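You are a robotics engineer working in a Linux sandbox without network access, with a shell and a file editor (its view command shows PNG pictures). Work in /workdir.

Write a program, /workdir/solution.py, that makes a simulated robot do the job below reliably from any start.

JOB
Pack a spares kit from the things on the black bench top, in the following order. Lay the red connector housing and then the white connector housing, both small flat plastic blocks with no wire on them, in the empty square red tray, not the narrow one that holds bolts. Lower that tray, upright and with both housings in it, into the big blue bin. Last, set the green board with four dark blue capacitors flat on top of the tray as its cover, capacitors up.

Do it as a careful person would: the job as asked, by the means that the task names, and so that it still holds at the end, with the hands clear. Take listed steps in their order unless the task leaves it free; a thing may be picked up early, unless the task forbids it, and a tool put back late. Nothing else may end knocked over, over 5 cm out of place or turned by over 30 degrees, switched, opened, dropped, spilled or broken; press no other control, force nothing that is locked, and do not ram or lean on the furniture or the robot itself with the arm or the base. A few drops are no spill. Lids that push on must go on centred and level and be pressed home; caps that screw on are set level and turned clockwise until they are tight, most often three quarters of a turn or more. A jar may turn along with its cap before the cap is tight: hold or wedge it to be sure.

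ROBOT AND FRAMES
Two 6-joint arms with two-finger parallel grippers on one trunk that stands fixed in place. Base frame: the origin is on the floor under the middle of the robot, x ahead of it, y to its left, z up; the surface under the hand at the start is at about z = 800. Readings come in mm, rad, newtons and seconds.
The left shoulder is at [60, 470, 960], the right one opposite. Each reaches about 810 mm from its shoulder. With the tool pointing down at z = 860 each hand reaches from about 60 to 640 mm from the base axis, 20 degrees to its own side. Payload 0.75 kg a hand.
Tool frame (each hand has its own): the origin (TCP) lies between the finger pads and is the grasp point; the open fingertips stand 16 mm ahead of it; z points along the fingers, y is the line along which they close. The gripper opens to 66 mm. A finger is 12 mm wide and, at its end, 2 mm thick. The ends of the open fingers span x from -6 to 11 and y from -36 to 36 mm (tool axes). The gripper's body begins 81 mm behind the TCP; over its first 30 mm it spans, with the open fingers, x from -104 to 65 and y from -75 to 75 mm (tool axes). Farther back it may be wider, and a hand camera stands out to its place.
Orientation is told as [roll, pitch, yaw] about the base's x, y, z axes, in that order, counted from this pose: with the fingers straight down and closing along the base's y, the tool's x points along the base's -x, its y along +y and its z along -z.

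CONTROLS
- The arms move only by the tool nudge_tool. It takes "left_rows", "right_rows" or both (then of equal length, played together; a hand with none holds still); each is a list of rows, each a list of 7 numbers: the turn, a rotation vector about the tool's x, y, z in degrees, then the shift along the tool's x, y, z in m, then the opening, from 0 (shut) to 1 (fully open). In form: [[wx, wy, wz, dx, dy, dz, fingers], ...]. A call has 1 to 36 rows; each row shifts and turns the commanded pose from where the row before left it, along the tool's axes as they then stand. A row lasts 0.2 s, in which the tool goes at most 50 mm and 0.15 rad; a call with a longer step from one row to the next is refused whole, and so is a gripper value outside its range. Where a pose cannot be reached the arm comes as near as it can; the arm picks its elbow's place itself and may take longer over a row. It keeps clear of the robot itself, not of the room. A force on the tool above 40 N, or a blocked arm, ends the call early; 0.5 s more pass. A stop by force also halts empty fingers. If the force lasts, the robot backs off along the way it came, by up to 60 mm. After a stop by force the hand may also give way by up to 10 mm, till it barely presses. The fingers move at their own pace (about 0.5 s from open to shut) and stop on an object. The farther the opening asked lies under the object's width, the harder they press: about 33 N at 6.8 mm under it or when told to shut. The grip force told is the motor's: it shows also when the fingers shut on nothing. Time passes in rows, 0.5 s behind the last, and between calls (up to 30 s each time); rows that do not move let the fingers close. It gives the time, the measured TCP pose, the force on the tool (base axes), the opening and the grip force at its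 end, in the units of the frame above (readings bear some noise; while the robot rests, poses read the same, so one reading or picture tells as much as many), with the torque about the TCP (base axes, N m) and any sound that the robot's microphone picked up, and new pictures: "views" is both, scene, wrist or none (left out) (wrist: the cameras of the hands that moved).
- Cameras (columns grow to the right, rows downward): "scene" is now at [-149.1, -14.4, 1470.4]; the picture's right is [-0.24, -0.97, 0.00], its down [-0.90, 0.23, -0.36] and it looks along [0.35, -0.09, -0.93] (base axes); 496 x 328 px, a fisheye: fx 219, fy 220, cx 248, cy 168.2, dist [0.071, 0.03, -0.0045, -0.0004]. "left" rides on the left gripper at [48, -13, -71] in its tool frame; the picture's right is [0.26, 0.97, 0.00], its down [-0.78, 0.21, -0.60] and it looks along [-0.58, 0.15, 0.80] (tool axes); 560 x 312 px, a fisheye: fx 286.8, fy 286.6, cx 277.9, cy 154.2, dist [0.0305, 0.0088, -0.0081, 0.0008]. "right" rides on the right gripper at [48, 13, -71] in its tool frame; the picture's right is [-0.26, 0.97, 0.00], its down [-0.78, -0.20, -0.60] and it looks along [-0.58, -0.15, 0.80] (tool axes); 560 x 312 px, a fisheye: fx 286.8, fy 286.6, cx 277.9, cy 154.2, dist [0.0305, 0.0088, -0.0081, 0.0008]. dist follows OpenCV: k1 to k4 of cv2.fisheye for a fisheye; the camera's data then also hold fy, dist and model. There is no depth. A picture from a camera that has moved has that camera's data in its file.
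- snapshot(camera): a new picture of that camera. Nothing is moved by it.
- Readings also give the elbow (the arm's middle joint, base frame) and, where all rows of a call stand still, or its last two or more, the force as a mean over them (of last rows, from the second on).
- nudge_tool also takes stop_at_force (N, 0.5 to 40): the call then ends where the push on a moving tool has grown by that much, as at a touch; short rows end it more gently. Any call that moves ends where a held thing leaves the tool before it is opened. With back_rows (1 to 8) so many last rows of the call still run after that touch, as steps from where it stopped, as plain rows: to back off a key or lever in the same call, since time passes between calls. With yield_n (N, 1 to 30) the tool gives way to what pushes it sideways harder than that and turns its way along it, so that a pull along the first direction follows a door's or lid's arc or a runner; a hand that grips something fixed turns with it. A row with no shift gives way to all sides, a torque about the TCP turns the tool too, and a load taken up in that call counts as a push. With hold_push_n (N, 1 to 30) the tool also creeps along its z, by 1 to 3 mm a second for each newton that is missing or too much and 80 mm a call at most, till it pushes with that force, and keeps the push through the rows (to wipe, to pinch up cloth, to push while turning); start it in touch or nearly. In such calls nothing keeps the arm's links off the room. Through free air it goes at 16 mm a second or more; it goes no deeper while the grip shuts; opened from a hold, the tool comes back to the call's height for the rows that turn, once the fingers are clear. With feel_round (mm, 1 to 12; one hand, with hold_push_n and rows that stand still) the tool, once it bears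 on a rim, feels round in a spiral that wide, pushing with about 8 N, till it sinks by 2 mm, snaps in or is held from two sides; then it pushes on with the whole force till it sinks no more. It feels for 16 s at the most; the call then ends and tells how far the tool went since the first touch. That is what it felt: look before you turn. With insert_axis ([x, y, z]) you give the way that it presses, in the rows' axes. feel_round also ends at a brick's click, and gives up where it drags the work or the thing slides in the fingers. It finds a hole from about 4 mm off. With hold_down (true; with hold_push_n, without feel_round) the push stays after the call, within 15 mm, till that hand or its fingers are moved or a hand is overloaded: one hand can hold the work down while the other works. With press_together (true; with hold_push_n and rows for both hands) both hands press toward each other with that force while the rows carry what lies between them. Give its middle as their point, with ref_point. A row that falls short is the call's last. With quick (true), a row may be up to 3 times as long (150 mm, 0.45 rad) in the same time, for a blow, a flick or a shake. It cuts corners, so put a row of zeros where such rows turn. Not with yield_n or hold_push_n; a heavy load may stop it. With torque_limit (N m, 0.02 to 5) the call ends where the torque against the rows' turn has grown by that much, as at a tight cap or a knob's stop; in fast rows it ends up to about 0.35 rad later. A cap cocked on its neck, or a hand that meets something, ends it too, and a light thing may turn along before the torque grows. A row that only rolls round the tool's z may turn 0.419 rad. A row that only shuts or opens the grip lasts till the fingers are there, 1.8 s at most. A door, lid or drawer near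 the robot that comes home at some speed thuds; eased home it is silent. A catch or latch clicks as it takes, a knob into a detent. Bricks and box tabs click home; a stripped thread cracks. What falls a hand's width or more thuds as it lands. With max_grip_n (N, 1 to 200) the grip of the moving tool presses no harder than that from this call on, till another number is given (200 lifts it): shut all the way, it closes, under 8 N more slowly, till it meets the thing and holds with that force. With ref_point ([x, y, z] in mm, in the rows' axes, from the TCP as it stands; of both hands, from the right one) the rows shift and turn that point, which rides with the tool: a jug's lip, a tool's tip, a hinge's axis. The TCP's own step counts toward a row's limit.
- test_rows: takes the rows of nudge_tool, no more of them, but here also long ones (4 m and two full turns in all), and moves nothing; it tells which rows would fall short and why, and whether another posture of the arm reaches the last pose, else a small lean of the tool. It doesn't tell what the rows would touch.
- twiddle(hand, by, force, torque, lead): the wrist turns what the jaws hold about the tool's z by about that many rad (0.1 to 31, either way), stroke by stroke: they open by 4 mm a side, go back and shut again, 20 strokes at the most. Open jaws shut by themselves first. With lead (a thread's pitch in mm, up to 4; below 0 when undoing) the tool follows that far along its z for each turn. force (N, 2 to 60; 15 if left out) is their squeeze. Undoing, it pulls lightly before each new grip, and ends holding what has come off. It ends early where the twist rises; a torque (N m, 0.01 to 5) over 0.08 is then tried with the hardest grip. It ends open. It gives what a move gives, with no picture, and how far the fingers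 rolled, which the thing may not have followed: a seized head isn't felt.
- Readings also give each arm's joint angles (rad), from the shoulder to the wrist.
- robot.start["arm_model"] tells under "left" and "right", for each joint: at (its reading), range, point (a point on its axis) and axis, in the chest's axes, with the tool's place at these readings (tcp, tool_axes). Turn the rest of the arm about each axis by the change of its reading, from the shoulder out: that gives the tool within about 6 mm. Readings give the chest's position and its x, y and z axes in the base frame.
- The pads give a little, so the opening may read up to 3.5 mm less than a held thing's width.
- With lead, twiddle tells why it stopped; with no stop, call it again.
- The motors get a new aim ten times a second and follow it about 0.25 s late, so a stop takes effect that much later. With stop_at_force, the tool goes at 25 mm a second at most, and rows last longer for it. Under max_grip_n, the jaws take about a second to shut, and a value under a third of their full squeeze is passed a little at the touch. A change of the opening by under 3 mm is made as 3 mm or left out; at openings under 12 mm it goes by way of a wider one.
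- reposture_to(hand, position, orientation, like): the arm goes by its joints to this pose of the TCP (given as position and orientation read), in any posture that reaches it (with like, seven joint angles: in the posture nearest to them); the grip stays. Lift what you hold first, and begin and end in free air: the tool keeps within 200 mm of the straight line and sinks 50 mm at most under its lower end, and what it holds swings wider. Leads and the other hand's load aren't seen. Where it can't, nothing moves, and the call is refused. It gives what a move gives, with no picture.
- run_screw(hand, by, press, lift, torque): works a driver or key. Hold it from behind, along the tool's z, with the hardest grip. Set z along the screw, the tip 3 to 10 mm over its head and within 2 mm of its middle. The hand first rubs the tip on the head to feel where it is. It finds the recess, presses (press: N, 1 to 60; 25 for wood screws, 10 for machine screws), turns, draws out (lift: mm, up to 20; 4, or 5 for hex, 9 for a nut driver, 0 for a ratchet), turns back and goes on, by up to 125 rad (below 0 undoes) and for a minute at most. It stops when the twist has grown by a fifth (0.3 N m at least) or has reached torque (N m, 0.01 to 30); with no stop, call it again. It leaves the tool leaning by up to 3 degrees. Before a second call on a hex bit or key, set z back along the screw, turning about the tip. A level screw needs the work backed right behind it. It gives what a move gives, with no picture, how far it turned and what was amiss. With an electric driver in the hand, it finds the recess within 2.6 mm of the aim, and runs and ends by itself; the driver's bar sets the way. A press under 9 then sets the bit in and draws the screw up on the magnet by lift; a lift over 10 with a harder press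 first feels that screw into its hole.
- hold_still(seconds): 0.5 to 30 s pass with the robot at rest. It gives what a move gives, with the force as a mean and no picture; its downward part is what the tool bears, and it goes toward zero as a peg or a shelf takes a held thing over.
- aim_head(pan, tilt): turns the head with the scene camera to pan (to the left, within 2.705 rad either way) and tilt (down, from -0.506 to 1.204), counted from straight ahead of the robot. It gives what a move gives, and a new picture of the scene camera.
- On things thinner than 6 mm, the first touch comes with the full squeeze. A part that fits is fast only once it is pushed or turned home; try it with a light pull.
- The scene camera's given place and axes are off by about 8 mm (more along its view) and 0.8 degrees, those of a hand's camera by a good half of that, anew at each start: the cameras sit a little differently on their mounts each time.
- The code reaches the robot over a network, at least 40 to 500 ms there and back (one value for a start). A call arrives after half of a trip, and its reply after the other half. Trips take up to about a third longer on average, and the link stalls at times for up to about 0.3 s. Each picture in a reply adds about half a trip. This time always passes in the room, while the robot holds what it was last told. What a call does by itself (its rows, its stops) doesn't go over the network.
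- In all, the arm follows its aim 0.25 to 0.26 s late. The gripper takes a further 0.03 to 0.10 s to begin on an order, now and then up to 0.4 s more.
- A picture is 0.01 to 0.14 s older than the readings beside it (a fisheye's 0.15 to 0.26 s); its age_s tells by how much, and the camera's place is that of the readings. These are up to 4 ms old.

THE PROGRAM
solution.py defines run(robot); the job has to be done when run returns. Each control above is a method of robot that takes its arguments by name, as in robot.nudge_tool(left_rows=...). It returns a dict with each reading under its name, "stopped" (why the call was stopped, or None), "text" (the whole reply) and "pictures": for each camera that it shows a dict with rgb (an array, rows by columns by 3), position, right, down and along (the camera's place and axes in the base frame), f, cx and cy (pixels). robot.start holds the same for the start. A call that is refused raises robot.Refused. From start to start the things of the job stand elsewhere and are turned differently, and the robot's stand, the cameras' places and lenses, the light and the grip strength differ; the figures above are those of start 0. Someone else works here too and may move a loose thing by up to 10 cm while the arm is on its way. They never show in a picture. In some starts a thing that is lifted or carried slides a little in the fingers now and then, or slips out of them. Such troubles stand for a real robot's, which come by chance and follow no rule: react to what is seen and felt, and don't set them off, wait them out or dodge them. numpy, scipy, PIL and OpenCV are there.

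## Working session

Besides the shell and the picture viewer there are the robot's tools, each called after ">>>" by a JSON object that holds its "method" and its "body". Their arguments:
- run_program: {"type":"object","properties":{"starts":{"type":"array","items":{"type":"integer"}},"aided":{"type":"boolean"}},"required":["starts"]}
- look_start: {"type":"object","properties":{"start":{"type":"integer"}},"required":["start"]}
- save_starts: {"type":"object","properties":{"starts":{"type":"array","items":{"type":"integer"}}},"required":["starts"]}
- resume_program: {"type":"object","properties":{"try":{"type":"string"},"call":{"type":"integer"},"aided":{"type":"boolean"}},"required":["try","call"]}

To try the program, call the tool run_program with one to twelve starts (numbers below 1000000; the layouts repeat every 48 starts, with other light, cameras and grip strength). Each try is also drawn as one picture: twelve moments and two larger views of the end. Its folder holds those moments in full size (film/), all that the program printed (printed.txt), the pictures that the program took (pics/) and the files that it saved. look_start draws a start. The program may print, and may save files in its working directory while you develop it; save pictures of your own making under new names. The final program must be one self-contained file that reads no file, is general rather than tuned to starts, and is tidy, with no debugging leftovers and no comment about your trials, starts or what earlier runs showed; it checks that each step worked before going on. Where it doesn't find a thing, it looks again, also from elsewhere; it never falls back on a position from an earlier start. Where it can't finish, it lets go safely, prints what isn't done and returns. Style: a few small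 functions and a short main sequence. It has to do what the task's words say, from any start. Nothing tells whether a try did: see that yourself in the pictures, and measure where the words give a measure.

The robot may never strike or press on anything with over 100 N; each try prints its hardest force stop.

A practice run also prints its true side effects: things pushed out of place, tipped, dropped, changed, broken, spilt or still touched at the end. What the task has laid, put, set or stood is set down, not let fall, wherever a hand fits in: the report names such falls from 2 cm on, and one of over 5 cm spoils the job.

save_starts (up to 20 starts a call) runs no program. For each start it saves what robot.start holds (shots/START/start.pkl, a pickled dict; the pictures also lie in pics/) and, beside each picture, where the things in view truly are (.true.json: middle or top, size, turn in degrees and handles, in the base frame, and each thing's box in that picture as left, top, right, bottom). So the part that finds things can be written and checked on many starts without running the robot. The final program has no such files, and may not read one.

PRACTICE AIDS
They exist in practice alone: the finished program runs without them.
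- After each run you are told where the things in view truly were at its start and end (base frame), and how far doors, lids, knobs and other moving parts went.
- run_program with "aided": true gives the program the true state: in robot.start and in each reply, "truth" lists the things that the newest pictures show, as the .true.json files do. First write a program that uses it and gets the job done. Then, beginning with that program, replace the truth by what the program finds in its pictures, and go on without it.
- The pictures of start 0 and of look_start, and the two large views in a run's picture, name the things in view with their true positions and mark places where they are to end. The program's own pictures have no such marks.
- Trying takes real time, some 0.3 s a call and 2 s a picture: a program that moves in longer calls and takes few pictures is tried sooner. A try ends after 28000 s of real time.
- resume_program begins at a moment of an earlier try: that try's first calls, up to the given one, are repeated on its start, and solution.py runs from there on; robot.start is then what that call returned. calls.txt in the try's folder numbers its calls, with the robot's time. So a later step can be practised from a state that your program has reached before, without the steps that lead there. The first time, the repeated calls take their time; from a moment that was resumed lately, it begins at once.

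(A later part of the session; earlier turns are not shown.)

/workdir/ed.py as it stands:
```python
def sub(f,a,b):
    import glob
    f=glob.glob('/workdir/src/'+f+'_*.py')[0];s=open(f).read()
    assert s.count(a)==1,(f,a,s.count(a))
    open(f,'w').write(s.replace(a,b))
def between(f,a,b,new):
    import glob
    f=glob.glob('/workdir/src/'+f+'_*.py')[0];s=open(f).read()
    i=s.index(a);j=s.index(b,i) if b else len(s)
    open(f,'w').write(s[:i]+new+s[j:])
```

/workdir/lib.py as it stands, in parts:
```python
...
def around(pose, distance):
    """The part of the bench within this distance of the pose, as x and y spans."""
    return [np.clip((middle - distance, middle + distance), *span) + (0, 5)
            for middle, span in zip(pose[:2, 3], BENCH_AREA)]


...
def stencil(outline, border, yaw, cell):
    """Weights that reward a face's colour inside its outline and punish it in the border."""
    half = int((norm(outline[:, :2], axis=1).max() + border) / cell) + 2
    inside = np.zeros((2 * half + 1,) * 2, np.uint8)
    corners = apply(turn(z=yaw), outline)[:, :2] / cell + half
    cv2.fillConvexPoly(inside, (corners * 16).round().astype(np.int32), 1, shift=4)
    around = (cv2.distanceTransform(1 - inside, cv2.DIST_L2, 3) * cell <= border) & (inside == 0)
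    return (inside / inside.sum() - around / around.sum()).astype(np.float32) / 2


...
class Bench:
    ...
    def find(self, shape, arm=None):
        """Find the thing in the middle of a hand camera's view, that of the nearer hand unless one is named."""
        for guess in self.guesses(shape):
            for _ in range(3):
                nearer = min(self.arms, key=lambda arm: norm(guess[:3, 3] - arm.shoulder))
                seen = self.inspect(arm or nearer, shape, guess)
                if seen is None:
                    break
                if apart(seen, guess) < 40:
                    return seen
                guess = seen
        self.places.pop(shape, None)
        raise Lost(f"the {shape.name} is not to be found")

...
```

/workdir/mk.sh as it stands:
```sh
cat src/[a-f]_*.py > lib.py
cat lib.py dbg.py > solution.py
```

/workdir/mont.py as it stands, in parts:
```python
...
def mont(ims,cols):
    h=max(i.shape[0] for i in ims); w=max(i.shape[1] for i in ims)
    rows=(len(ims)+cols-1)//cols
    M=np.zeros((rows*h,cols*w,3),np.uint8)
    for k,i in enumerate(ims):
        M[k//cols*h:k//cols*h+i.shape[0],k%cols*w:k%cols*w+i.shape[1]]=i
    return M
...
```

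```bash
cd /workdir && cat > e1.py <<'EOF'
from ed import *
sub('c', '''    around = (cv2.distanceTransform(1 - inside, cv2.DIST_L2, 3) * cell <= border) & (inside == 0)
    return (inside / inside.sum() - around / around.sum()).astype(np.float32) / 2
''', '''    band = (cv2.distanceTransform(1 - inside, cv2.DIST_L2, 3) * cell <= border) & (inside == 0)
    return (inside / inside.sum() - band / band.sum()).astype(np.float32) / 2
''')
sub('e', '''key=lambda arm: norm(guess[:3, 3] - arm.shoulder))''', '''key=lambda each: norm(guess[:3, 3] - each.shoulder))''')
EOF
PYTHONPATH=. python3 e1.py && sh mk.sh && cp lib.py solution.py && python3 -c "import solution" && grep -n "truth\|open(\|pickle\|import " solution.py; tail -c 200 solution.py | cat -A | tail -4; md5sum solution.py; cat mont.py; ls runs/031_start979 runs/031_start979/pics | head -30
```

```text
6:import contextlib
7:import itertools
8:from collections import namedtuple
10:import cv2
11:import numpy as np
12:from numpy.linalg import inv, norm
13:from scipy.optimize import least_squares
14:from scipy.spatial.transform import Rotation
            arm.regain()$
            arm.park()$
    for shape in pending(bench):$
        print(f"Not done: the {shape.name} is not laid in its place.")$
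f01714fac87d9c0a9d9d97e2be3d5a77  solution.py
import pickle,cv2,numpy as np,sys
def mont(ims,cols):
    h=max(i.shape[0] for i in ims); w=max(i.shape[1] for i in ims)
    rows=(len(ims)+cols-1)//cols
    M=np.zeros((rows*h,cols*w,3),np.uint8)
    for k,i in enumerate(ims):
        M[k//cols*h:k//cols*h+i.shape[0],k%cols*w:k%cols*w+i.shape[1]]=i
    return M
if __name__=='__main__':
  for n,r in enumerate([range(0,4),range(4,8)]):
    ims=[]
    for s in r:
        d=pickle.load(open(f'shots/{s}/start.pkl','rb'))
        for c in ['scene','left','right']: ims.append(d['pictures'][c]['rgb'][:,:,::-1])
    cv2.imwrite(f'v/m{n}.png',mont(ims,3))
runs/031_start979:
calls.txt
film
film.png
log.pkl
notes.txt
pics
printed.txt
sights.pkl
solution.py

runs/031_start979/pics:
000_left.json
000_left.png
000_right.json
000_right.png
000_scene.json
000_scene.png
002_left.json
002_left.png
007_right.json
007_right.png
011_scene.json
011_scene.png
013_left.json
013_left.png
016_left.json
016_left.png
018_left.json
018_left.png
```

>>> {"method": "run_program", "body": {"starts": [32,33,34,35,36,37,38,39,40,41]}}

```text
start 32: the program ran to its end; ended at 301 s after 191 calls; force stops 0; side effects: none; picture: runs/032_start32/film.png
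truly, at the start (base frame, mm): connector housing middle [298.0, 146.0, 804.0], turned -126.0 degrees; red connector tray top [424.0, 34.0, 803.0], turned 106.0 degrees; connector housing middle [290.0, 98.0, 804.0], turned -55.0 degrees; red connector tray middle [424.0, 34.0, 811.0], turned 106.0 degrees; blue rework bin middle [363.0, -269.0, 840.0], turned -140.0 degrees; capacitor board middle [275.0, 276.0, 825.0], turned 66.0 degrees; brass nut middle [540.0, 280.0, 807.0], turned -80.0 degrees; hex bolt middle [545.0, 295.0, 808.0], turned -109.0 degrees; hex bolt middle [560.0, 275.0, 808.0], turned -74.0 degrees; red bolt tray middle [569.0, 288.0, 811.0], turned -91.0 degrees; brass nut middle [569.0, 303.0, 807.0], turned 172.0 degrees; hex bolt middle [580.0, 296.0, 808.0], turned 155.0 degrees; hex bolt middle [595.0, 285.0, 808.0], turned 149.0 degrees
truly, at the end (base frame, mm): connector housing middle [398.0, -300.0, 812.0], turned -142.0 degrees; red connector tray top [387.0, -309.0, 807.0], turned 38.0 degrees; connector housing middle [376.0, -317.0, 812.0], turned -53.0 degrees; red connector tray middle [387.0, -309.0, 815.0], turned 38.0 degrees; blue rework bin middle [363.0, -269.0, 840.0], turned -140.0 degrees; capacitor board middle [388.0, -308.0, 851.0], turned 39.0 degrees; first spare panel lamp wire connector middle [260.0, -638.0, 1009.0], turned -117.0 degrees; first spare panel lamp twisted wires middle [257.0, -672.0, 1002.0]; first spare panel arc force wire connector middle [277.0, -685.0, 1054.0], turned -136.0 degrees; first spare panel arc force twisted wires middle [265.0, -700.0, 1018.0]; first spare panel current twisted wires middle [231.0, -716.0, 1015.0]; bare chassis fan rotor middle [434.0, -676.0, 923.0],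 turned to -0.0 degrees (shut 0.0, open 360.0); front panel middle [230.0, -712.0, 905.0], turned -90.0 degrees; first spare panel meter twisted wires middle [290.0, -760.0, 1044.0]; bare chassis breaker toggle middle [435.0, -651.0, 838.0], turned to -25.0 degrees (shut -25.0, open 25.0); brass nut middle [540.0, 280.0, 807.0], turned -80.0 degrees
truly, parts that move: bare chassis fan rotor turns from 0 (shut) to 360 (open) degrees: -0 at the start, -0 to -0 on the way, -0 at the end; bare chassis breaker toggle turns from -25 (shut) to 25 (open) degrees: -25 at the start, -25 to -25 on the way, -25 at the end; driver bit slides from 0 (shut) to 3 (open) mm: 0 at the start, 0 to 0 on the way, 0 at the end; right pallet stop turns from 0 (shut) to 175 (open) degrees: -0 at the start, -0 to -0 on the way, -0 at the end; driver direction switch turns from 0 (shut) to 90 (open) degrees: 0 at the start, 0 to 0 on the way, 0 at the end

start 33: the program ran to its end; ended at 514 s after 318 calls; force stops 1, the hardest at 43 N; side effects: none; picture: runs/032_start33/film.png
truly, at the start (base frame, mm): connector housing middle [322.0, 93.0, 804.0], turned 144.0 degrees; red connector tray top [430.0, 29.0, 803.0], turned -66.0 degrees; connector housing middle [318.0, -75.0, 804.0], turned -168.0 degrees; red connector tray middle [430.0, 29.0, 811.0], turned -66.0 degrees; blue rework bin middle [327.0, -375.0, 840.0], turned 14.0 degrees; capacitor board middle [333.0, 263.0, 825.0], turned -176.0 degrees; brass nut middle [540.0, 280.0, 807.0], turned -80.0 degrees; sleeved lead connector middle [612.0, 140.0, 803.0], turned 162.0 degrees; hex bolt middle [545.0, 295.0, 808.0], turned -109.0 degrees; hex bolt middle [560.0, 275.0, 808.0],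 turned -74.0 degrees; driver bit middle [694.0, -114.0, 818.0], slid to 0.0 (shut 0.0, open 3.0); red bolt tray middle [569.0, 288.0, 811.0], turned -91.0 degrees; brass nut middle [569.0, 303.0, 807.0], turned 172.0 degrees; hex bolt middle [580.0, 296.0, 808.0], turned 155.0 degrees
truly, at the end (base frame, mm): red connector tray middle [339.0, -342.0, 815.0], turned 9.0 degrees; blue rework bin middle [327.0, -375.0, 840.0], turned 14.0 degrees; capacitor board middle [337.0, -344.0, 851.0], turned 7.0 degrees; first spare panel current twisted wires middle [231.0, -716.0, 1015.0]; bare chassis fan rotor middle [434.0, -676.0, 923.0], turned to -0.0 degrees (shut 0.0, open 360.0); bare chassis breaker toggle middle [435.0, -651.0, 838.0], turned to -25.0 degrees (shut -25.0, open 25.0); front panel middle [230.0, -712.0, 905.0], turned -90.0 degrees; first spare panel meter twisted wires middle [290.0, -760.0, 1044.0]; brass nut middle [540.0, 280.0, 807.0], turned -80.0 degrees; hex bolt middle [545.0, 295.0, 808.0], turned -109.0 degrees; brass nut middle [569.0, 303.0, 807.0], turned 172.0 degrees; hex bolt middle [560.0, 275.0, 808.0], turned -74.0 degrees; red bolt tray middle [569.0, 288.0, 811.0], turned -91.0 degrees; hex bolt middle [580.0, 296.0, 808.0], turned 155.0 degrees; bare chassis middle [428.0, -810.0, 910.0], turned -90.0 degrees; hex bolt middle [595.0, 285.0, 808.0], turned 149.0 degrees
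truly, parts that move: driver bit slides from 0 (shut) to 3 (open) mm: 0 at the start, 0 to 0 on the way, 0 at the end; bare chassis fan rotor turns from 0 (shut) to 360 (open) degrees: -0 at the start, -0 to -0 on the way, -0 at the end; bare chassis breaker toggle turns from -25 (shut) to 25 (open) degrees: -25 at the start, -25 to -25 on the way, -25 at the end; right pallet stop turns from 0 (shut) to 175 (open) degrees: -0 at the start, -0 to -0 on the way, -0 at the end
Trying again: the right arm stopped short: stopped in row 2 (right hand): the force on the tool passed its limit at 43 N (the readings are from after the stop); the commanded pose is now the measured one.

start 34: the program ran to its end; ended at 522 s after 238 calls; force stops 0; side effects: none; picture: runs/032_start34/film.png
truly, at the start (base frame, mm): connector housing middle [339.0, 27.0, 804.0], turned -175.0 degrees; red connector tray top [539.0, 1.0, 803.0], turned 6.0 degrees; connector housing middle [363.0, -121.0, 804.0], turned 55.0 degrees; red connector tray middle [539.0, 1.0, 811.0], turned 6.0 degrees; blue rework bin middle [531.0, -292.0, 840.0], turned 71.0 degrees; capacitor board middle [443.0, 226.0, 825.0], turned -138.0 degrees
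truly, at the end (base frame, mm): connector housing middle [580.0, -321.0, 812.0], turned 117.0 degrees; red connector tray top [570.0, -303.0, 807.0], turned -19.0 degrees; connector housing middle [571.0, -285.0, 812.0], turned 11.0 degrees; red connector tray middle [570.0, -303.0, 815.0], turned -19.0 degrees; blue rework bin middle [531.0, -292.0, 840.0], turned 71.0 degrees; capacitor board middle [569.0, -303.0, 851.0], turned -18.0 degrees; front panel middle [330.0, -712.0, 905.0], turned -90.0 degrees; bare chassis fan rotor middle [534.0, -676.0, 923.0], turned to -0.0 degrees (shut 0.0, open 360.0); bare chassis breaker toggle middle [535.0, -651.0, 838.0], turned to -25.0 degrees (shut -25.0, open 25.0); main board middle [121.0, -815.0, 884.0], turned -86.0 degrees
truly, parts that move: bare chassis fan rotor turns from 0 (shut) to 360 (open) degrees: -0 at the start, -0 to -0 on the way, -0 at the end; bare chassis breaker toggle turns from -25 (shut) to 25 (open) degrees: -25 at the start, -25 to -25 on the way, -25 at the end; right pallet stop turns from 0 (shut) to 175 (open) degrees: -0 at the start, -0 to -0 on the way, -0 at the end; driver bit slides from 0 (shut) to 3 (open) mm: 0 at the start, 0 to 0 on the way, 0 at the end; fan rotor turns from 0 (shut) to 360 (open) degrees: -0 at the start, -0 to -0 on the way, -0 at the end; left pallet stop turns from 0 (shut) to 175 (open) degrees: -0 at the start, -0 to -0 on the way, -0 at the end; current knob turns from -135 (shut) to 135 (open) degrees: 0 at the start, 0 to 0 on the way, 0 at the end; driver direction switch turns from 0 (shut) to 90 (open) degrees: 0 at the start, 0 to 0 on the way, 0 at the end
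Trying again: the board is not where it was.

start 35: the program ran to its end; ended at 402 s after 217 calls; force stops 0; side effects: none; picture: runs/032_start35/film.png
truly, at the start (base frame, mm): connector housing middle [261.0, 53.0, 804.0], turned -127.0 degrees; red connector tray top [498.0, 11.0, 803.0], turned 136.0 degrees; connector housing middle [345.0, -113.0, 804.0], turned 76.0 degrees; red connector tray middle [498.0, 11.0, 811.0], turned 136.0 degrees; blue rework bin middle [454.0, -330.0, 840.0], turned 99.0 degrees; capacitor board middle [307.0, 151.0, 825.0], turned -174.0 degrees; brass nut middle [590.0, 230.0, 807.0], turned -80.0 degrees
truly, at the end (base frame, mm): red connector tray top [492.0, -330.0, 807.0], turned 97.0 degrees; red connector tray middle [492.0, -330.0, 815.0], turned 97.0 degrees; blue rework bin middle [454.0, -330.0, 840.0], turned 99.0 degrees; capacitor board middle [491.0, -329.0, 851.0], turned 98.0 degrees; first spare panel lamp wire connector middle [310.0, -688.0, 1009.0], turned -117.0 degrees; first spare panel lamp twisted wires middle [307.0, -722.0, 1002.0]; first spare panel arc force wire connector middle [327.0, -735.0, 1054.0], turned -136.0 degrees; first spare panel arc force twisted wires middle [315.0, -750.0, 1018.0]; first spare panel current twisted wires middle [281.0, -766.0, 1015.0]; front panel middle [280.0, -762.0, 905.0], turned -90.0 degrees; first spare panel current wire connector middle [277.0, -803.0, 1022.0], turned -109.0 degrees; bare chassis fan rotor middle [484.0, -726.0, 923.0], turned to -0.0 degrees (shut 0.0, open 360.0); first spare panel meter twisted wires middle [340.0, -810.0, 1044.0]; bare chassis breaker toggle middle [485.0, -701.0, 838.0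], turned to -25.0 degrees (shut -25.0, open 25.0); hand brush middle [310.0, 820.0, 839.0], turned -86.0 degrees; brass nut middle [590.0, 230.0, 807.0], turned -80.0 degrees
truly, parts that move: bare chassis fan rotor turns from 0 (shut) to 360 (open) degrees: -0 at the start, -0 to -0 on the way, -0 at the end; bare chassis breaker toggle turns from -25 (shut) to 25 (open) degrees: -25 at the start, -25 to -25 on the way, -25 at the end; driver bit slides from 0 (shut) to 3 (open) mm: 0 at the start, 0 to 0 on the way, 0 at the end; left pallet stop turns from 0 (shut) to 175 (open) degrees: -0 at the start, -0 to -0 on the way, -0 at the end; right pallet stop turns from 0 (shut) to 175 (open) degrees: -0 at the start, -0 to -0 on the way, -0 at the end; driver direction switch turns from 0 (shut) to 90 (open) degrees: 0 at the start, 0 to 0 on the way, 0 at the end; coupler sleeve slides from 0 (shut) to 4 (open) mm: -0 at the start, -0 to -0 on the way, -0 at the end; current knob turns from -135 (shut) to 135 (open) degrees: 0 at the start, 0 to 0 on the way, 0 at the end

start 36: the program ran to its end; ended at 349 s after 184 calls; force stops 0; side effects: none; picture: runs/032_start36/film.png
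truly, at the start (base frame, mm): connector housing middle [318.0, -4.0, 804.0], turned -22.0 degrees; red connector tray top [462.0, 79.0, 803.0], turned 0.0 degrees; connector housing middle [330.0, -92.0, 804.0], turned 1.0 degrees; red connector tray middle [462.0, 79.0, 811.0], turned 0.0 degrees; blue rework bin middle [416.0, -335.0, 840.0], turned 172.0 degrees; capacitor board middle [410.0, 330.0, 825.0], turned 169.0 degrees
truly, at the end (base frame, mm): red connector tray top [432.0, -306.0, 807.0], turned -12.0 degrees; red connector tray middle [432.0, -306.0, 815.0], turned -12.0 degrees; blue rework bin middle [416.0, -335.0, 840.0], turned 172.0 degrees; capacitor board middle [427.0, -305.0, 851.0], turned -12.0 degrees; first spare panel current twisted wires middle [281.0, -716.0, 1015.0]; first spare panel current wire connector middle [277.0, -753.0, 1022.0], turned -109.0 degrees; front panel middle [280.0, -712.0, 905.0], turned -90.0 degrees; first spare panel meter twisted wires middle [340.0, -760.0, 1044.0]; bare chassis fan rotor middle [484.0, -676.0, 923.0], turned to -0.0 degrees (shut 0.0, open 360.0); brass nut middle [590.0, 280.0, 807.0], turned -80.0 degrees; hex bolt middle [595.0, 295.0, 808.0], turned -109.0 degrees; brass nut middle [619.0, 303.0, 807.0], turned 172.0 degrees
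truly, parts that move: bare chassis fan rotor turns from 0 (shut) to 360 (open) degrees: -0 at the start, -0 to -0 on the way, -0 at the end; bare chassis breaker toggle turns from -25 (shut) to 25 (open) degrees: -25 at the start, -25 to -25 on the way, -25 at the end; driver bit slides from 0 (shut) to 3 (open) mm: 0 at the start, 0 to 0 on the way, 0 at the end; left pallet stop turns from 0 (shut) to 175 (open) degrees: -0 at the start, -0 to -0 on the way, -0 at the end; fan rotor turns from 0 (shut) to 360 (open) degrees: -0 at the start, -0 to -0 on the way, -0 at the end; right pallet stop turns from 0 (shut) to 175 (open) degrees: -0 at the start, -0 to -0 on the way, -0 at the end; driver direction switch turns from 0 (shut) to 90 (open) degrees: 0 at the start, 0 to 0 on the way, 0 at the end; coupler sleeve slides from 0 (shut) to 4 (open) mm: -0 at the start, -0 to -0 on the way, -0 at the end

start 37: the program ran to its end; ended at 326 s after 188 calls; force stops 0; side effects: none; picture: runs/032_start37/film.png
truly, at the start (base frame, mm): connector housing middle [453.0, 118.0, 804.0], turned -26.0 degrees; red connector tray top [397.0, -30.0, 803.0], turned -112.0 degrees; connector housing middle [295.0, 76.0, 804.0], turned 20.0 degrees; red connector tray middle [397.0, -30.0, 811.0], turned -112.0 degrees; blue rework bin middle [333.0, -296.0, 840.0], turned -148.0 degrees; capacitor board middle [341.0, 219.0, 825.0], turned 106.0 degrees; brass nut middle [540.0, 280.0, 807.0], turned -80.0 degrees; sleeved lead connector middle [612.0, 139.0, 803.0], turned 162.0 degrees; hex bolt middle [545.0, 295.0, 808.0], turned -109.0 degrees; hex bolt middle [560.0, 275.0, 808.0], turned -74.0 degrees; red bolt tray middle [569.0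, 288.0, 811.0], turned -91.0 degrees; brass nut middle [569.0, 303.0, 807.0], turned 172.0 degrees; hex bolt middle [580.0, 296.0, 808.0], turned 155.0 degrees
truly, at the end (base frame, mm): connector housing middle [330.0, -268.0, 812.0], turned -148.0 degrees; red connector tray middle [316.0, -257.0, 815.0], turned -148.0 degrees; blue rework bin middle [333.0, -296.0, 840.0], turned -148.0 degrees; capacitor board middle [315.0, -257.0, 851.0], turned 32.0 degrees; first spare panel lamp wire connector middle [260.0, -638.0, 1009.0], turned -117.0 degrees; first spare panel lamp twisted wires middle [257.0, -672.0, 1002.0]; first spare panel arc force wire connector middle [277.0, -685.0, 1054.0], turned -136.0 degrees; first spare panel arc force twisted wires middle [265.0, -700.0, 1018.0]; first spare panel current twisted wires middle [231.0, -716.0, 1015.0]; bare chassis fan rotor middle [434.0, -676.0, 923.0], turned to -0.0 degrees (shut 0.0, open 360.0); front panel middle [230.0, -712.0, 905.0], turned -90.0 degrees; first spare panel meter twisted wires middle [290.0, -760.0, 1044.0]; bare chassis breaker toggle middle [435.0, -651.0, 838.0], turned to -25.0 degrees (shut -25.0, open 25.0); brass nut middle [540.0, 280.0, 807.0], turned -80.0 degrees; hex bolt middle [545.0, 295.0, 808.0], turned -109.0 degrees; brass nut middle [569.0, 303.0, 807.0], turned 172.0 degrees
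truly, parts that move: bare chassis fan rotor turns from 0 (shut) to 360 (open) degrees: -0 at the start, -0 to -0 on the way, -0 at the end; bare chassis breaker toggle turns from -25 (shut) to 25 (open) degrees: -25 at the start, -25 to -25 on the way, -25 at the end; driver bit slides from 0 (shut) to 3 (open) mm: 0 at the start, 0 to 0 on the way, 0 at the end; right pallet stop turns from 0 (shut) to 175 (open) degrees: -0 at the start, -0 to -0 on the way, -0 at the end

start 38: the program ran to its end; ended at 292 s after 187 calls; force stops 0; side effects: none; picture: runs/032_start38/film.png
truly, at the start (base frame, mm): connector housing middle [239.0, 131.0, 804.0], turned -159.0 degrees; red connector tray top [447.0, -8.0, 803.0], turned -40.0 degrees; connector housing middle [301.0, -45.0, 804.0], turned -85.0 degrees; red connector tray middle [447.0, -8.0, 811.0], turned -40.0 degrees; blue rework bin middle [459.0, -288.0, 840.0], turned 169.0 degrees; capacitor board middle [364.0, 259.0, 825.0], turned 1.0 degrees; brass nut middle [540.0, 280.0, 807.0], turned -80.0 degrees; hex bolt middle [545.0, 295.0, 808.0], turned -109.0 degrees; hex bolt middle [560.0, 275.0, 808.0], turned -74.0 degrees; driver bit middle [694.0, -114.0, 818.0], slid to 0.0 (shut 0.0, open 3.0); red bolt tray middle [569.0, 288.0, 811.0], turned -91.0 degrees; current knob middle [787.0, -196.0, 960.0], turned to 0.0 degrees (shut -135.0, open 135.0); brass nut middle [569.0, 303.0, 807.0], turned 172.0 degrees; hex bolt middle [580.0, 296.0, 808.0], turned 155.0 degrees
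truly, at the end (base frame, mm): red connector tray middle [458.0, -239.0, 815.0], turned -8.0 degrees; blue rework bin middle [459.0, -288.0, 840.0], turned 169.0 degrees; capacitor board middle [459.0, -238.0, 851.0], turned -7.0 degrees; first spare panel lamp wire connector middle [260.0, -638.0, 1009.0], turned -117.0 degrees; first spare panel lamp twisted wires middle [257.0, -672.0, 1002.0]; first spare panel arc force wire connector middle [278.0, -685.0, 1054.0], turned -136.0 degrees; first spare panel arc force twisted wires middle [265.0, -699.0, 1018.0]; first spare panel current twisted wires middle [231.0, -716.0, 1015.0]; bare chassis fan rotor middle [434.0, -676.0, 923.0], turned to -0.0 degrees (shut 0.0, open 360.0); front panel middle [230.0, -712.0, 905.0], turned -90.0 degrees; first spare panel meter twisted wires middle [290.0, -760.0, 1044.0]; brass nut middle [540.0, 280.0, 807.0], turned -80.0 degrees; hex bolt middle [545.0, 295.0, 808.0], turned -109.0 degrees; brass nut middle [569.0, 303.0, 807.0], turned 172.0 degrees; hex bolt middle [560.0, 275.0, 808.0], turned -74.0 degrees; red bolt tray middle [569.0, 288.0, 811.0], turned -91.0 degrees
truly, parts that move: driver bit slides from 0 (shut) to 3 (open) mm: 0 at the start, 0 to 0 on the way, 0 at the end; current knob turns from -135 (shut) to 135 (open) degrees: 0 at the start, 0 to 0 on the way, 0 at the end; bare chassis fan rotor turns from 0 (shut) to 360 (open) degrees: -0 at the start, -0 to -0 on the way, -0 at the end; right pallet stop turns from 0 (shut) to 175 (open) degrees: -0 at the start, -0 to -0 on the way, -0 at the end; bare chassis breaker toggle turns from -25 (shut) to 25 (open) degrees: -25 at the start, -25 to -25 on the way, -25 at the end; driver direction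 switch turns from 0 (shut) to 90 (open) degrees: 0 at the start, 0 to 0 on the way, 0 at the end; coupler sleeve slides from 0 (shut) to 4 (open) mm: -0 at the start, -0 to -0 on the way, -0 at the end

start 39: the program ran to its end; ended at 275 s after 173 calls; force stops 0; side effects: none; picture: runs/032_start39/film.png
truly, at the start (base frame, mm): connector housing middle [312.0, -11.0, 804.0], turned -154.0 degrees; red connector tray top [428.0, -8.0, 803.0], turned -155.0 degrees; connector housing middle [439.0, -114.0, 804.0], turned -54.0 degrees; red connector tray middle [428.0, -8.0, 811.0], turned -155.0 degrees; blue rework bin middle [447.0, -369.0, 840.0], turned -50.0 degrees; capacitor board middle [360.0, 268.0, 825.0], turned -38.0 degrees; brass nut middle [540.0, 230.0, 807.0], turned -80.0 degrees; hex bolt middle [545.0, 245.0, 808.0], turned -109.0 degrees; hex bolt middle [560.0, 225.0, 808.0], turned -74.0 degrees; red bolt tray middle [569.0, 238.0, 811.0], turned -91.0 degrees; brass nut middle [569.0, 253.0, 807.0], turned 172.0 degrees; hex bolt middle [580.0, 246.0, 808.0], turned 155.0 degrees; hex bolt middle [595.0, 235.0, 808.0], turned 149.0 degrees
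truly, at the end (base frame, mm): red connector tray top [420.0, -393.0, 807.0], turned -52.0 degrees; red connector tray middle [420.0, -393.0, 815.0], turned -52.0 degrees; blue rework bin middle [447.0, -369.0, 840.0], turned -50.0 degrees; capacitor board middle [421.0, -394.0, 851.0], turned -51.0 degrees; first spare panel lamp wire connector middle [260.0, -688.0, 1009.0], turned -117.0 degrees; first spare panel lamp twisted wires middle [257.0, -722.0, 1002.0]; first spare panel arc force twisted wires middle [265.0, -750.0, 1018.0]; first spare panel current twisted wires middle [231.0, -766.0, 1015.0]; bare chassis fan rotor middle [434.0, -726.0, 923.0], turned to -0.0 degrees (shut 0.0, open 360.0); front panel middle [230.0, -762.0, 905.0], turned -90.0 degrees; hex bolt middle [545.0, 245.0, 808.0], turned -109.0 degrees; brass nut middle [540.0, 230.0, 807.0], turned -80.0 degrees; first spare panel meter twisted wires middle [290.0, -810.0, 1044.0]; brass nut middle [569.0, 253.0, 807.0], turned 172.0 degrees; hand brush middle [260.0, 820.0, 839.0], turned -86.0 degrees; hex bolt middle [560.0, 225.0, 808.0], turned -74.0 degrees
truly, parts that move: bare chassis fan rotor turns from 0 (shut) to 360 (open) degrees: -0 at the start, -0 to -0 on the way, -0 at the end; bare chassis breaker toggle turns from -25 (shut) to 25 (open) degrees: -25 at the start, -25 to -25 on the way, -25 at the end; right pallet stop turns from 0 (shut) to 175 (open) degrees: -0 at the start, -0 to -0 on the way, -0 at the end; driver bit slides from 0 (shut) to 3 (open) mm: 0 at the start, 0 to 0 on the way, 0 at the end; driver direction switch turns from 0 (shut) to 90 (open) degrees: 0 at the start, 0 to 0 on the way, 0 at the end; coupler sleeve slides from 0 (shut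) to 4 (open) mm: -0 at the start, -0 to -0 on the way, -0 at the end; left pallet stop turns from 0 (shut) to 175 (open) degrees: -0 at the start, -0 to -0 on the way, -0 at the end; current knob turns from -135 (shut) to 135 (open) degrees: 0 at the start, 0 to 0 on the way, 0 at the end

start 40: the program ran to its end; ended at 298 s after 178 calls; force stops 0; side effects: none; picture: runs/032_start40/film.png
truly, at the start (base frame, mm): connector housing middle [373.0, 81.0, 804.0], turned -160.0 degrees; red connector tray top [496.0, 52.0, 803.0], turned -15.0 degrees; connector housing middle [261.0, 34.0, 804.0], turned 11.0 degrees; red connector tray middle [496.0, 52.0, 811.0], turned -15.0 degrees; blue rework bin middle [410.0, -290.0, 840.0], turned -153.0 degrees; capacitor board middle [299.0, 183.0, 825.0], turned 78.0 degrees
truly, at the end (base frame, mm): red connector tray middle [394.0, -255.0, 815.0], turned 26.0 degrees; blue rework bin middle [410.0, -290.0, 840.0], turned -153.0 degrees; capacitor board middle [394.0, -255.0, 851.0], turned 27.0 degrees; first spare panel arc force twisted wires middle [315.0, -700.0, 1018.0]; first spare panel current twisted wires middle [281.0, -716.0, 1015.0]; first spare panel current wire connector middle [277.0, -753.0, 1022.0], turned -109.0 degrees; front panel middle [280.0, -712.0, 905.0], turned -90.0 degrees; first spare panel meter twisted wires middle [340.0, -760.0, 1044.0]; bare chassis fan rotor middle [484.0, -676.0, 923.0], turned to -0.0 degrees (shut 0.0, open 360.0); bare chassis breaker toggle middle [485.0, -651.0, 838.0], turned to -25.0 degrees (shut -25.0, open 25.0); brass nut middle [590.0, 280.0, 807.0], turned -80.0 degrees; hex bolt middle [595.0, 295.0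, 808.0], turned -109.0 degrees; bare chassis middle [478.0, -810.0, 910.0], turned -90.0 degrees; brass nut middle [619.0, 303.0, 807.0], turned 172.0 degrees
truly, parts that move: bare chassis fan rotor turns from 0 (shut) to 360 (open) degrees: -0 at the start, -0 to -0 on the way, -0 at the end; bare chassis breaker toggle turns from -25 (shut) to 25 (open) degrees: -25 at the start, -25 to -25 on the way, -25 at the end; driver bit slides from 0 (shut) to 3 (open) mm: 0 at the start, 0 to 0 on the way, 0 at the end; right pallet stop turns from 0 (shut) to 175 (open) degrees: -0 at the start, -0 to -0 on the way, -0 at the end; driver direction switch turns from 0 (shut) to 90 (open) degrees: 0 at the start, 0 to 0 on the way, 0 at the end; coupler sleeve slides from 0 (shut) to 4 (open) mm: -0 at the start, -0 to -0 on the way, -0 at the end; current knob turns from -135 (shut) to 135 (open) degrees: 0 at the start, 0 to 0 on the way, 0 at the end

start 41: the program ran to its end; ended at 286 s after 183 calls; force stops 0; side effects: none; picture: runs/032_start41/film.png
truly, at the start (base frame, mm): connector housing middle [281.0, 74.0, 804.0], turned 131.0 degrees; red connector tray top [403.0, -36.0, 803.0], turned 95.0 degrees; connector housing middle [325.0, 52.0, 804.0], turned 92.0 degrees; red connector tray middle [403.0, -36.0, 811.0], turned 95.0 degrees; blue rework bin middle [351.0, -368.0, 840.0], turned 178.0 degrees; capacitor board middle [328.0, 329.0, 825.0], turned -86.0 degrees; brass nut middle [540.0, 280.0, 807.0], turned -80.0 degrees; hex bolt middle [545.0, 295.0, 808.0], turned -109.0 degrees; hex bolt middle [560.0, 275.0, 808.0], turned -74.0 degrees; red bolt tray middle [569.0, 288.0, 811.0], turned -91.0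 degrees; brass nut middle [569.0, 303.0, 807.0], turned 172.0 degrees; hex bolt middle [580.0, 296.0, 808.0], turned 155.0 degrees; hex bolt middle [595.0, 285.0, 808.0], turned 149.0 degrees
truly, at the end (base frame, mm): red connector tray middle [342.0, -414.0, 815.0], turned -6.0 degrees; blue rework bin middle [351.0, -368.0, 840.0], turned 178.0 degrees; capacitor board middle [343.0, -413.0, 851.0], turned -5.0 degrees; first spare panel lamp wire connector middle [260.0, -638.0, 1009.0], turned -117.0 degrees; first spare panel current twisted wires middle [231.0, -716.0, 1015.0]; bare chassis fan rotor middle [434.0, -676.0, 923.0], turned to -0.0 degrees (shut 0.0, open 360.0); front panel middle [230.0, -712.0, 905.0], turned -90.0 degrees; first spare panel meter twisted wires middle [290.0, -760.0, 1044.0]; bare chassis middle [428.0, -810.0, 910.0], turned -90.0 degrees; red bolt tray middle [569.0, 288.0, 811.0], turned -91.0 degrees
truly, parts that move: bare chassis fan rotor turns from 0 (shut) to 360 (open) degrees: -0 at the start, -0 to -0 on the way, -0 at the end; bare chassis breaker toggle turns from -25 (shut) to 25 (open) degrees: -25 at the start, -25 to -25 on the way, -25 at the end; driver bit slides from 0 (shut) to 3 (open) mm: 0 at the start, 0 to 0 on the way, 0 at the end; current knob turns from -135 (shut) to 135 (open) degrees: 0 at the start, 0 to 0 on the way, 0 at the end; right pallet stop turns from 0 (shut) to 175 (open) degrees: -0 at the start, -0 to -0 on the way, -0 at the end
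```

```bash
cd /workdir && md5sum solution.py lib.py && head -5 runs/032_start33/calls.txt | cut -c1-200 && ls runs/032_start33 && ls runs/032_start33/pics | grep png | tr '\n' ' ' && grep -n -i "stop" runs/032_start33/calls.txt | cut -c1-250 | head
```

```text
f01714fac87d9c0a9d9d97e2be3d5a77  solution.py
f01714fac87d9c0a9d9d97e2be3d5a77  lib.py
1 3.1 s nudge_tool
2 4.0 s nudge_tool
3 7.4 s nudge_tool
4 8.3 s reposture_to
5 11.4 s nudge_tool
calls.txt
film
film.png
pics
printed.txt
solution.py
000_left.png 000_right.png 000_scene.png 002_left.png 007_right.png 011_scene.png 013_left.png 016_left.png 018_left.png 021_left.png 025_right.png 027_right.png 030_right.png 032_right.png 037_left.png 041_right.png 045_left.png 049_left.png 057_left.png 058_left.png 072_left.png 073_left.png 077_right.png 083_left.png 091_left.png 092_left.png 105_left.png 106_left.png 107_left.png 109_left.png 114_right.png 119_right.png 131_right.png 142_right.png 144_right.png 145_right.png 146_right.png 149_right.png 152_right.png 156_right.png 168_right.png 188_right.png 191_right.png 192_right.png 193_right.png 195_right.png 198_right.png 203_right.png 222_right.png 224_right.png 226_right.png 227_right.png 229_right.png 232_right.png 236_right.png 247_right.png 257_right.png 259_right.png 260_right.png 261_right.png 263_right.png 267_right.png 271_right.png 282_right.png 292_right.png 294_right.png 295_right.png 296_right.png 299_left.png 302_left.png 320_right.png 322_left.png 326_right.png 327_right.png 328_right.png 330_left.png 334_right.png 339_right.png 348_right.png 359_right.png 361_right.png 362_right.png 
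```

View /workdir/runs/032_start33/film.png

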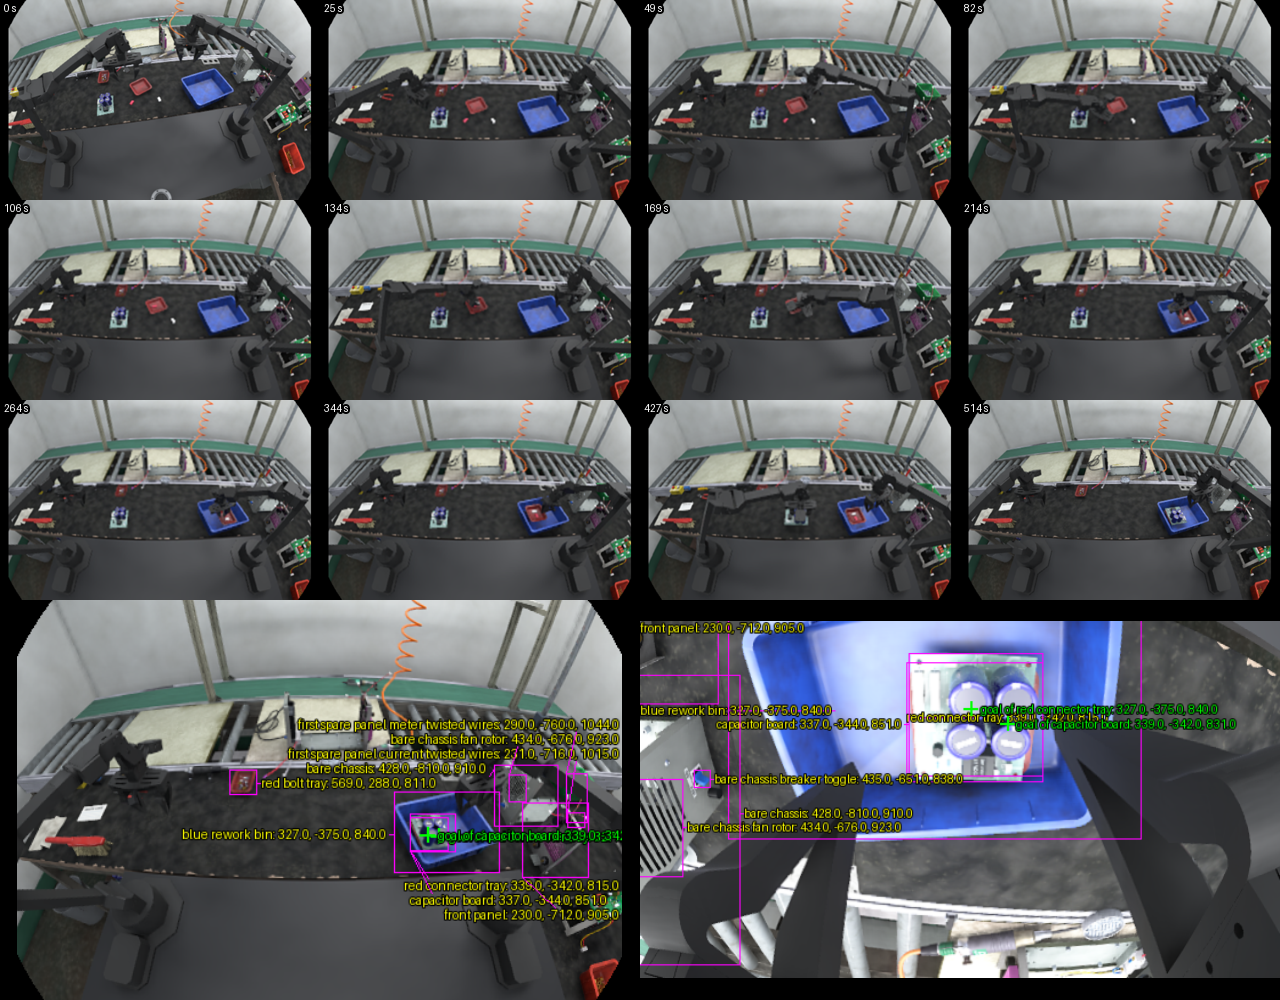

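```bash
cd /workdir && cat > mp.py <<'EOF'
"""mp.py RUN idx...: montage of a try's pictures"""
import sys,glob,cv2
from mont import mont
ims=[]
for i in sys.argv[2:]:
    f=glob.glob('runs/%s/pics/%03d_*.png'%(sys.argv[1],int(i)))[0]
    im=cv2.resize(cv2.imread(f),(420,234),interpolation=cv2.INTER_AREA); cv2.putText(im,f.split('/')[-1][:-4],(4,16),0,0.55,(0,255,255),2); ims.append(im)
cv2.imwrite('v/a.png',mont(ims,4))
EOF
python3 mp.py 032_start33 131 142 144 145 149 152 156 168 188 191 192 198 203 222 224 226 236 247 257 259 271 282 292 294; sed -n '100,260p' runs/032_start33/calls.txt | awk '{printf "%s:%s%s ", $1,$2,($4=="nudge_tool"?"":"("$4")")}'
```

```text
100:170.3 101:171.6 102:172.5 103:174.0 104:176.5 105:181.1 106:181.9 107:183.7 108:185.6 109:186.7 110:187.9 111:189.0 112:189.9 113:191.2 114:193.3 115:195.0 116:195.9 117:197.5 118:198.4 119:199.6 120:200.9 121:202.8 122:203.8 123:205.5 124:207.2 125:208.1 126:210.1 127:211.0 128:212.7 129:213.6 130:214.9 131:216.0 132:217.1 133:218.0 134:219.3 135:220.2 136:222.2 137:224.4 138:225.9 139:226.8 140:228.6 141:230.7 142:231.8 143:232.9 144:234.3 145:235.6 146:236.6(reposture_to) 147:237.5 148:238.6 149:239.7 150:240.9 151:242.3 152:243.2 153:244.1 154:245.4 155:247.5 156:248.6 157:250.4 158:251.3 159:252.9 160:253.9 161:255.0 162:256.2 163:257.5 164:258.4 165:261.9 166:263.6 167:264.5 168:266.4 169:267.3 170:268.8 171:269.7 172:271.0 173:272.1 174:273.2 175:274.1 176:275.4 177:276.4 178:278.6 179:280.9 180:288.1 181:290.2 182:291.3 183:292.4 184:293.3 185:294.7 186:297.0 187:304.1 188:304.9 189:308.4 190:309.3 191:310.4 192:311.7 193:313.3 194:314.2 195:317.8 196:319.5 197:320.4 198:322.4 199:323.2 200:324.9 201:325.8 202:327.2 203:328.3 204:329.4 205:330.3 206:331.6 207:332.5 208:334.0 209:336.3 210:339.4 211:340.3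 212:342.0 213:343.9 214:345.0 215:346.2 216:347.3 217:348.6 218:350.7 219:352.4 220:353.2 221:354.9 222:355.8 223:356.9 224:358.1 225:359.4 226:360.3 227:362.3 228:364.1 229:364.9 230:366.9 231:367.9 232:369.6 233:370.5 234:371.8 235:372.9 236:374.0 237:375.1 238:376.5 239:377.4 240:378.9 241:381.1 242:382.8 243:383.6 244:385.4 245:387.5 246:388.6 247:389.7 248:391.3 249:392.2 250:393.5 251:395.6 252:397.1 253:398.0 254:399.7 255:400.6 256:401.8 257:402.9 258:405.4 259:406.4 260:410.9 
```

View /workdir/v/a.png

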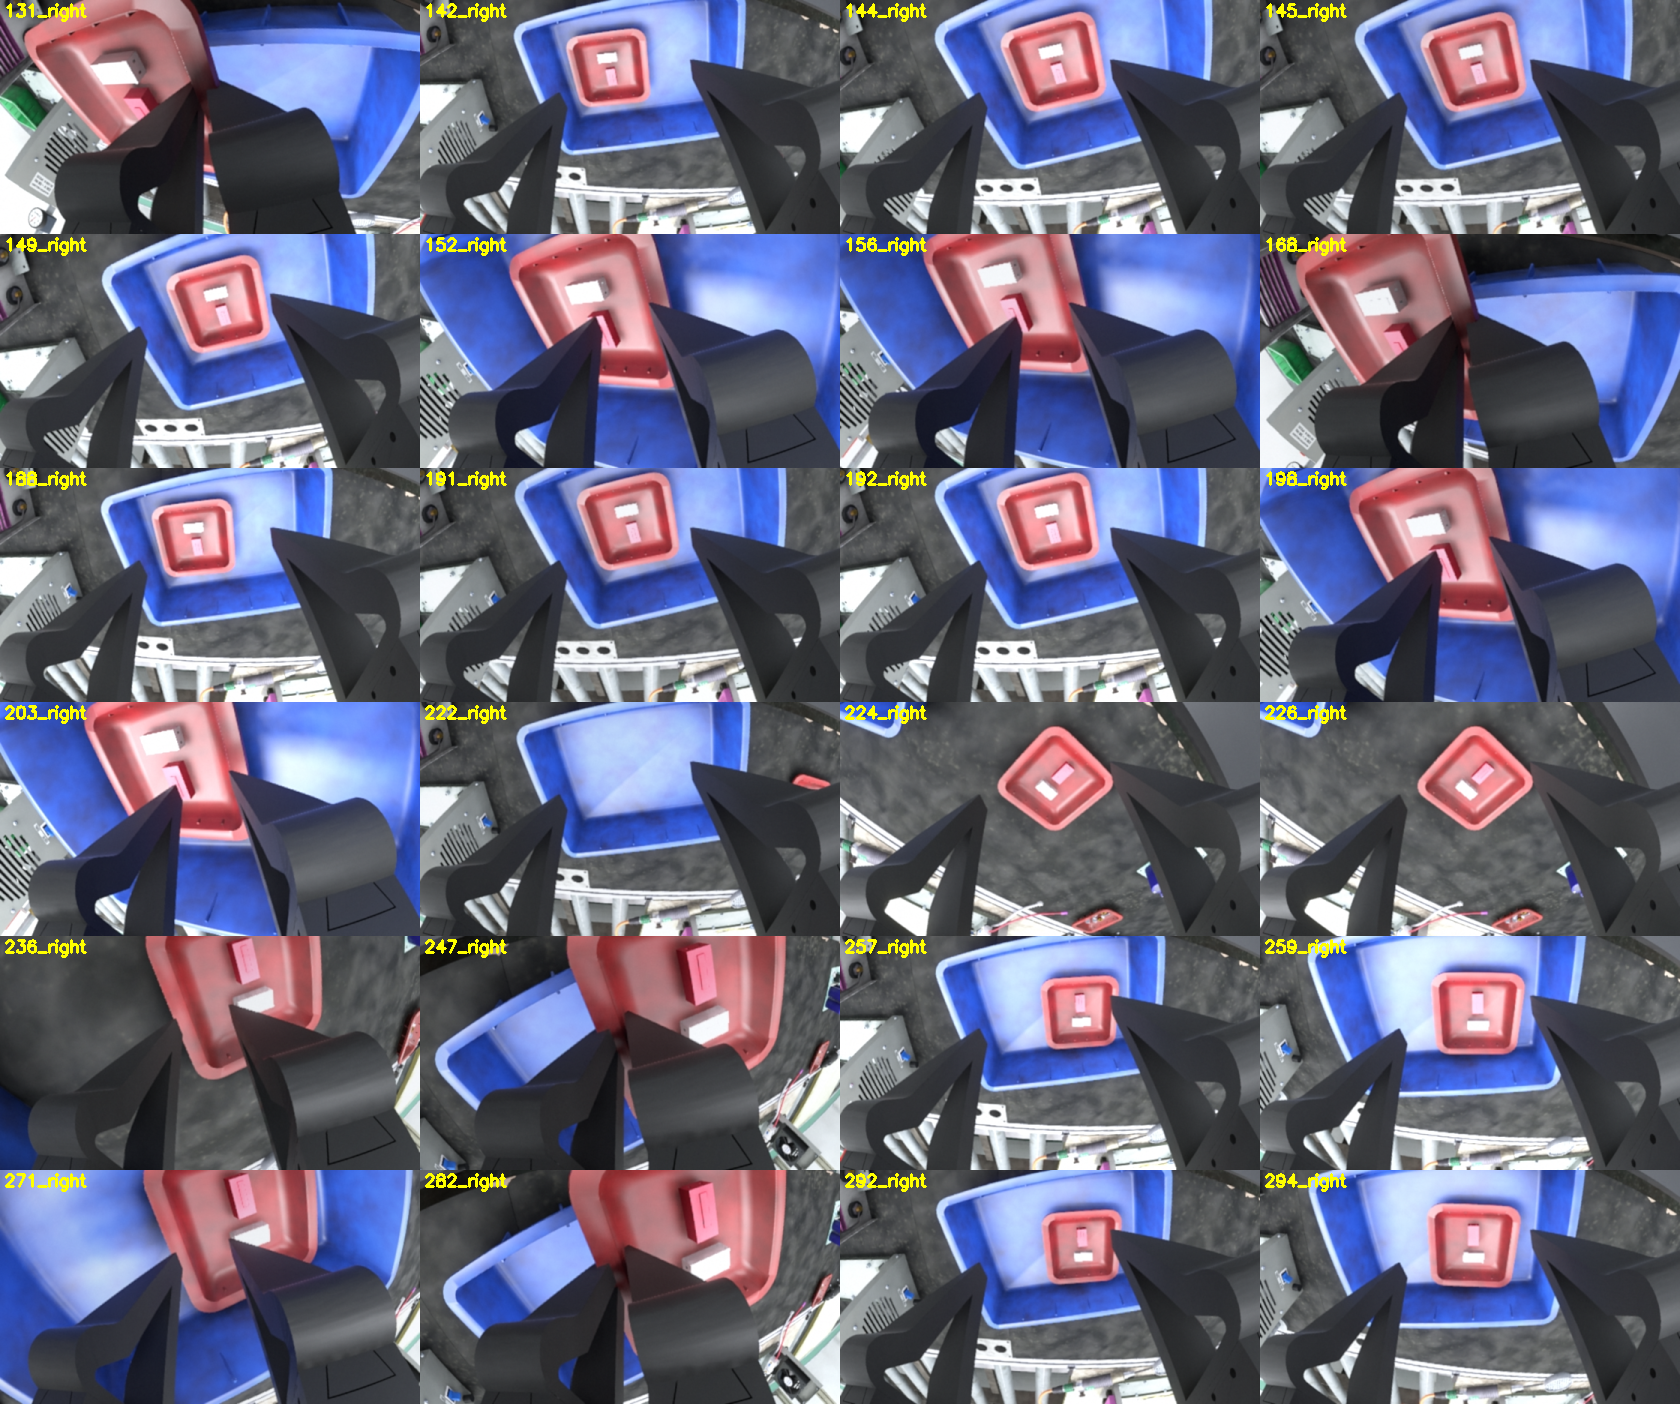

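```bash
cd /workdir && cp lib.py final_v1.py && sh mk.sh && cat nt.sh
```

```text
awk -v a=$2 -v b=$3 '$1>=a && $1<=b' runs/$1/notes.txt | sed 's/ tw \[.*//; s/  */ /g' | cut -c1-170
```

>>> {"method": "run_program", "body": {"starts": [33], "aided": true}}

```text
start 33: the program ran to its end; ended at 728 s after 431 calls; force stops 0; side effects: none; picture: runs/033_start33/film.png
truly, at the start (base frame, mm): connector housing middle [322.0, 93.0, 804.0], turned 144.0 degrees; red connector tray top [430.0, 29.0, 803.0], turned -66.0 degrees; connector housing middle [318.0, -75.0, 804.0], turned -168.0 degrees; red connector tray middle [430.0, 29.0, 811.0], turned -66.0 degrees; blue rework bin middle [327.0, -375.0, 840.0], turned 14.0 degrees; capacitor board middle [333.0, 263.0, 825.0], turned -176.0 degrees; brass nut middle [540.0, 280.0, 807.0], turned -80.0 degrees; sleeved lead connector middle [612.0, 140.0, 803.0], turned 162.0 degrees; hex bolt middle [545.0, 295.0, 808.0], turned -109.0 degrees; hex bolt middle [560.0, 275.0, 808.0], turned -74.0 degrees; driver bit middle [694.0, -114.0, 818.0], slid to 0.0 (shut 0.0, open 3.0); red bolt tray middle [569.0, 288.0, 811.0], turned -91.0 degrees; brass nut middle [569.0, 303.0, 807.0], turned 172.0 degrees; hex bolt middle [580.0, 296.0, 808.0], turned 155.0 degrees
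truly, at the end (base frame, mm): red connector tray middle [344.0, -346.0, 815.0], turned 9.0 degrees; blue rework bin middle [327.0, -375.0, 840.0], turned 14.0 degrees; capacitor board middle [343.0, -346.0, 851.0], turned 11.0 degrees; first spare panel lamp wire connector middle [260.0, -638.0, 1009.0], turned -117.0 degrees; first spare panel lamp twisted wires middle [257.0, -672.0, 1002.0]; first spare panel arc force wire connector middle [278.0, -685.0, 1054.0], turned -136.0 degrees; first spare panel arc force twisted wires middle [265.0, -699.0, 1018.0]; first spare panel current twisted wires middle [231.0, -716.0, 1015.0]; bare chassis fan rotor middle [434.0, -676.0, 923.0], turned to -0.0 degrees (shut 0.0, open 360.0); front panel middle [230.0, -712.0, 905.0], turned -90.0 degrees; first spare panel meter twisted wires middle [290.0, -760.0, 1044.0]; bare chassis breaker toggle middle [435.0, -651.0, 838.0], turned to -25.0 degrees (shut -25.0, open 25.0); brass nut middle [540.0, 280.0, 807.0], turned -80.0 degrees; hex bolt middle [545.0, 295.0, 808.0], turned -109.0 degrees; brass nut middle [569.0, 303.0, 807.0], turned 172.0 degrees; hex bolt middle [560.0, 275.0, 808.0], turned -74.0 degrees
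truly, parts that move: driver bit slides from 0 (shut) to 3 (open) mm: 0 at the start, 0 to 0 on the way, 0 at the end; bare chassis fan rotor turns from 0 (shut) to 360 (open) degrees: -0 at the start, -0 to -0 on the way, -0 at the end; bare chassis breaker toggle turns from -25 (shut) to 25 (open) degrees: -25 at the start, -25 to -25 on the way, -25 at the end; right pallet stop turns from 0 (shut) to 175 (open) degrees: -0 at the start, -0 to -0 on the way, -0 at the end; driver direction switch turns from 0 (shut) to 90 (open) degrees: 0 at the start, 0 to 0 on the way, 0 at the end
295 Trying again: the board is not where it was.
```

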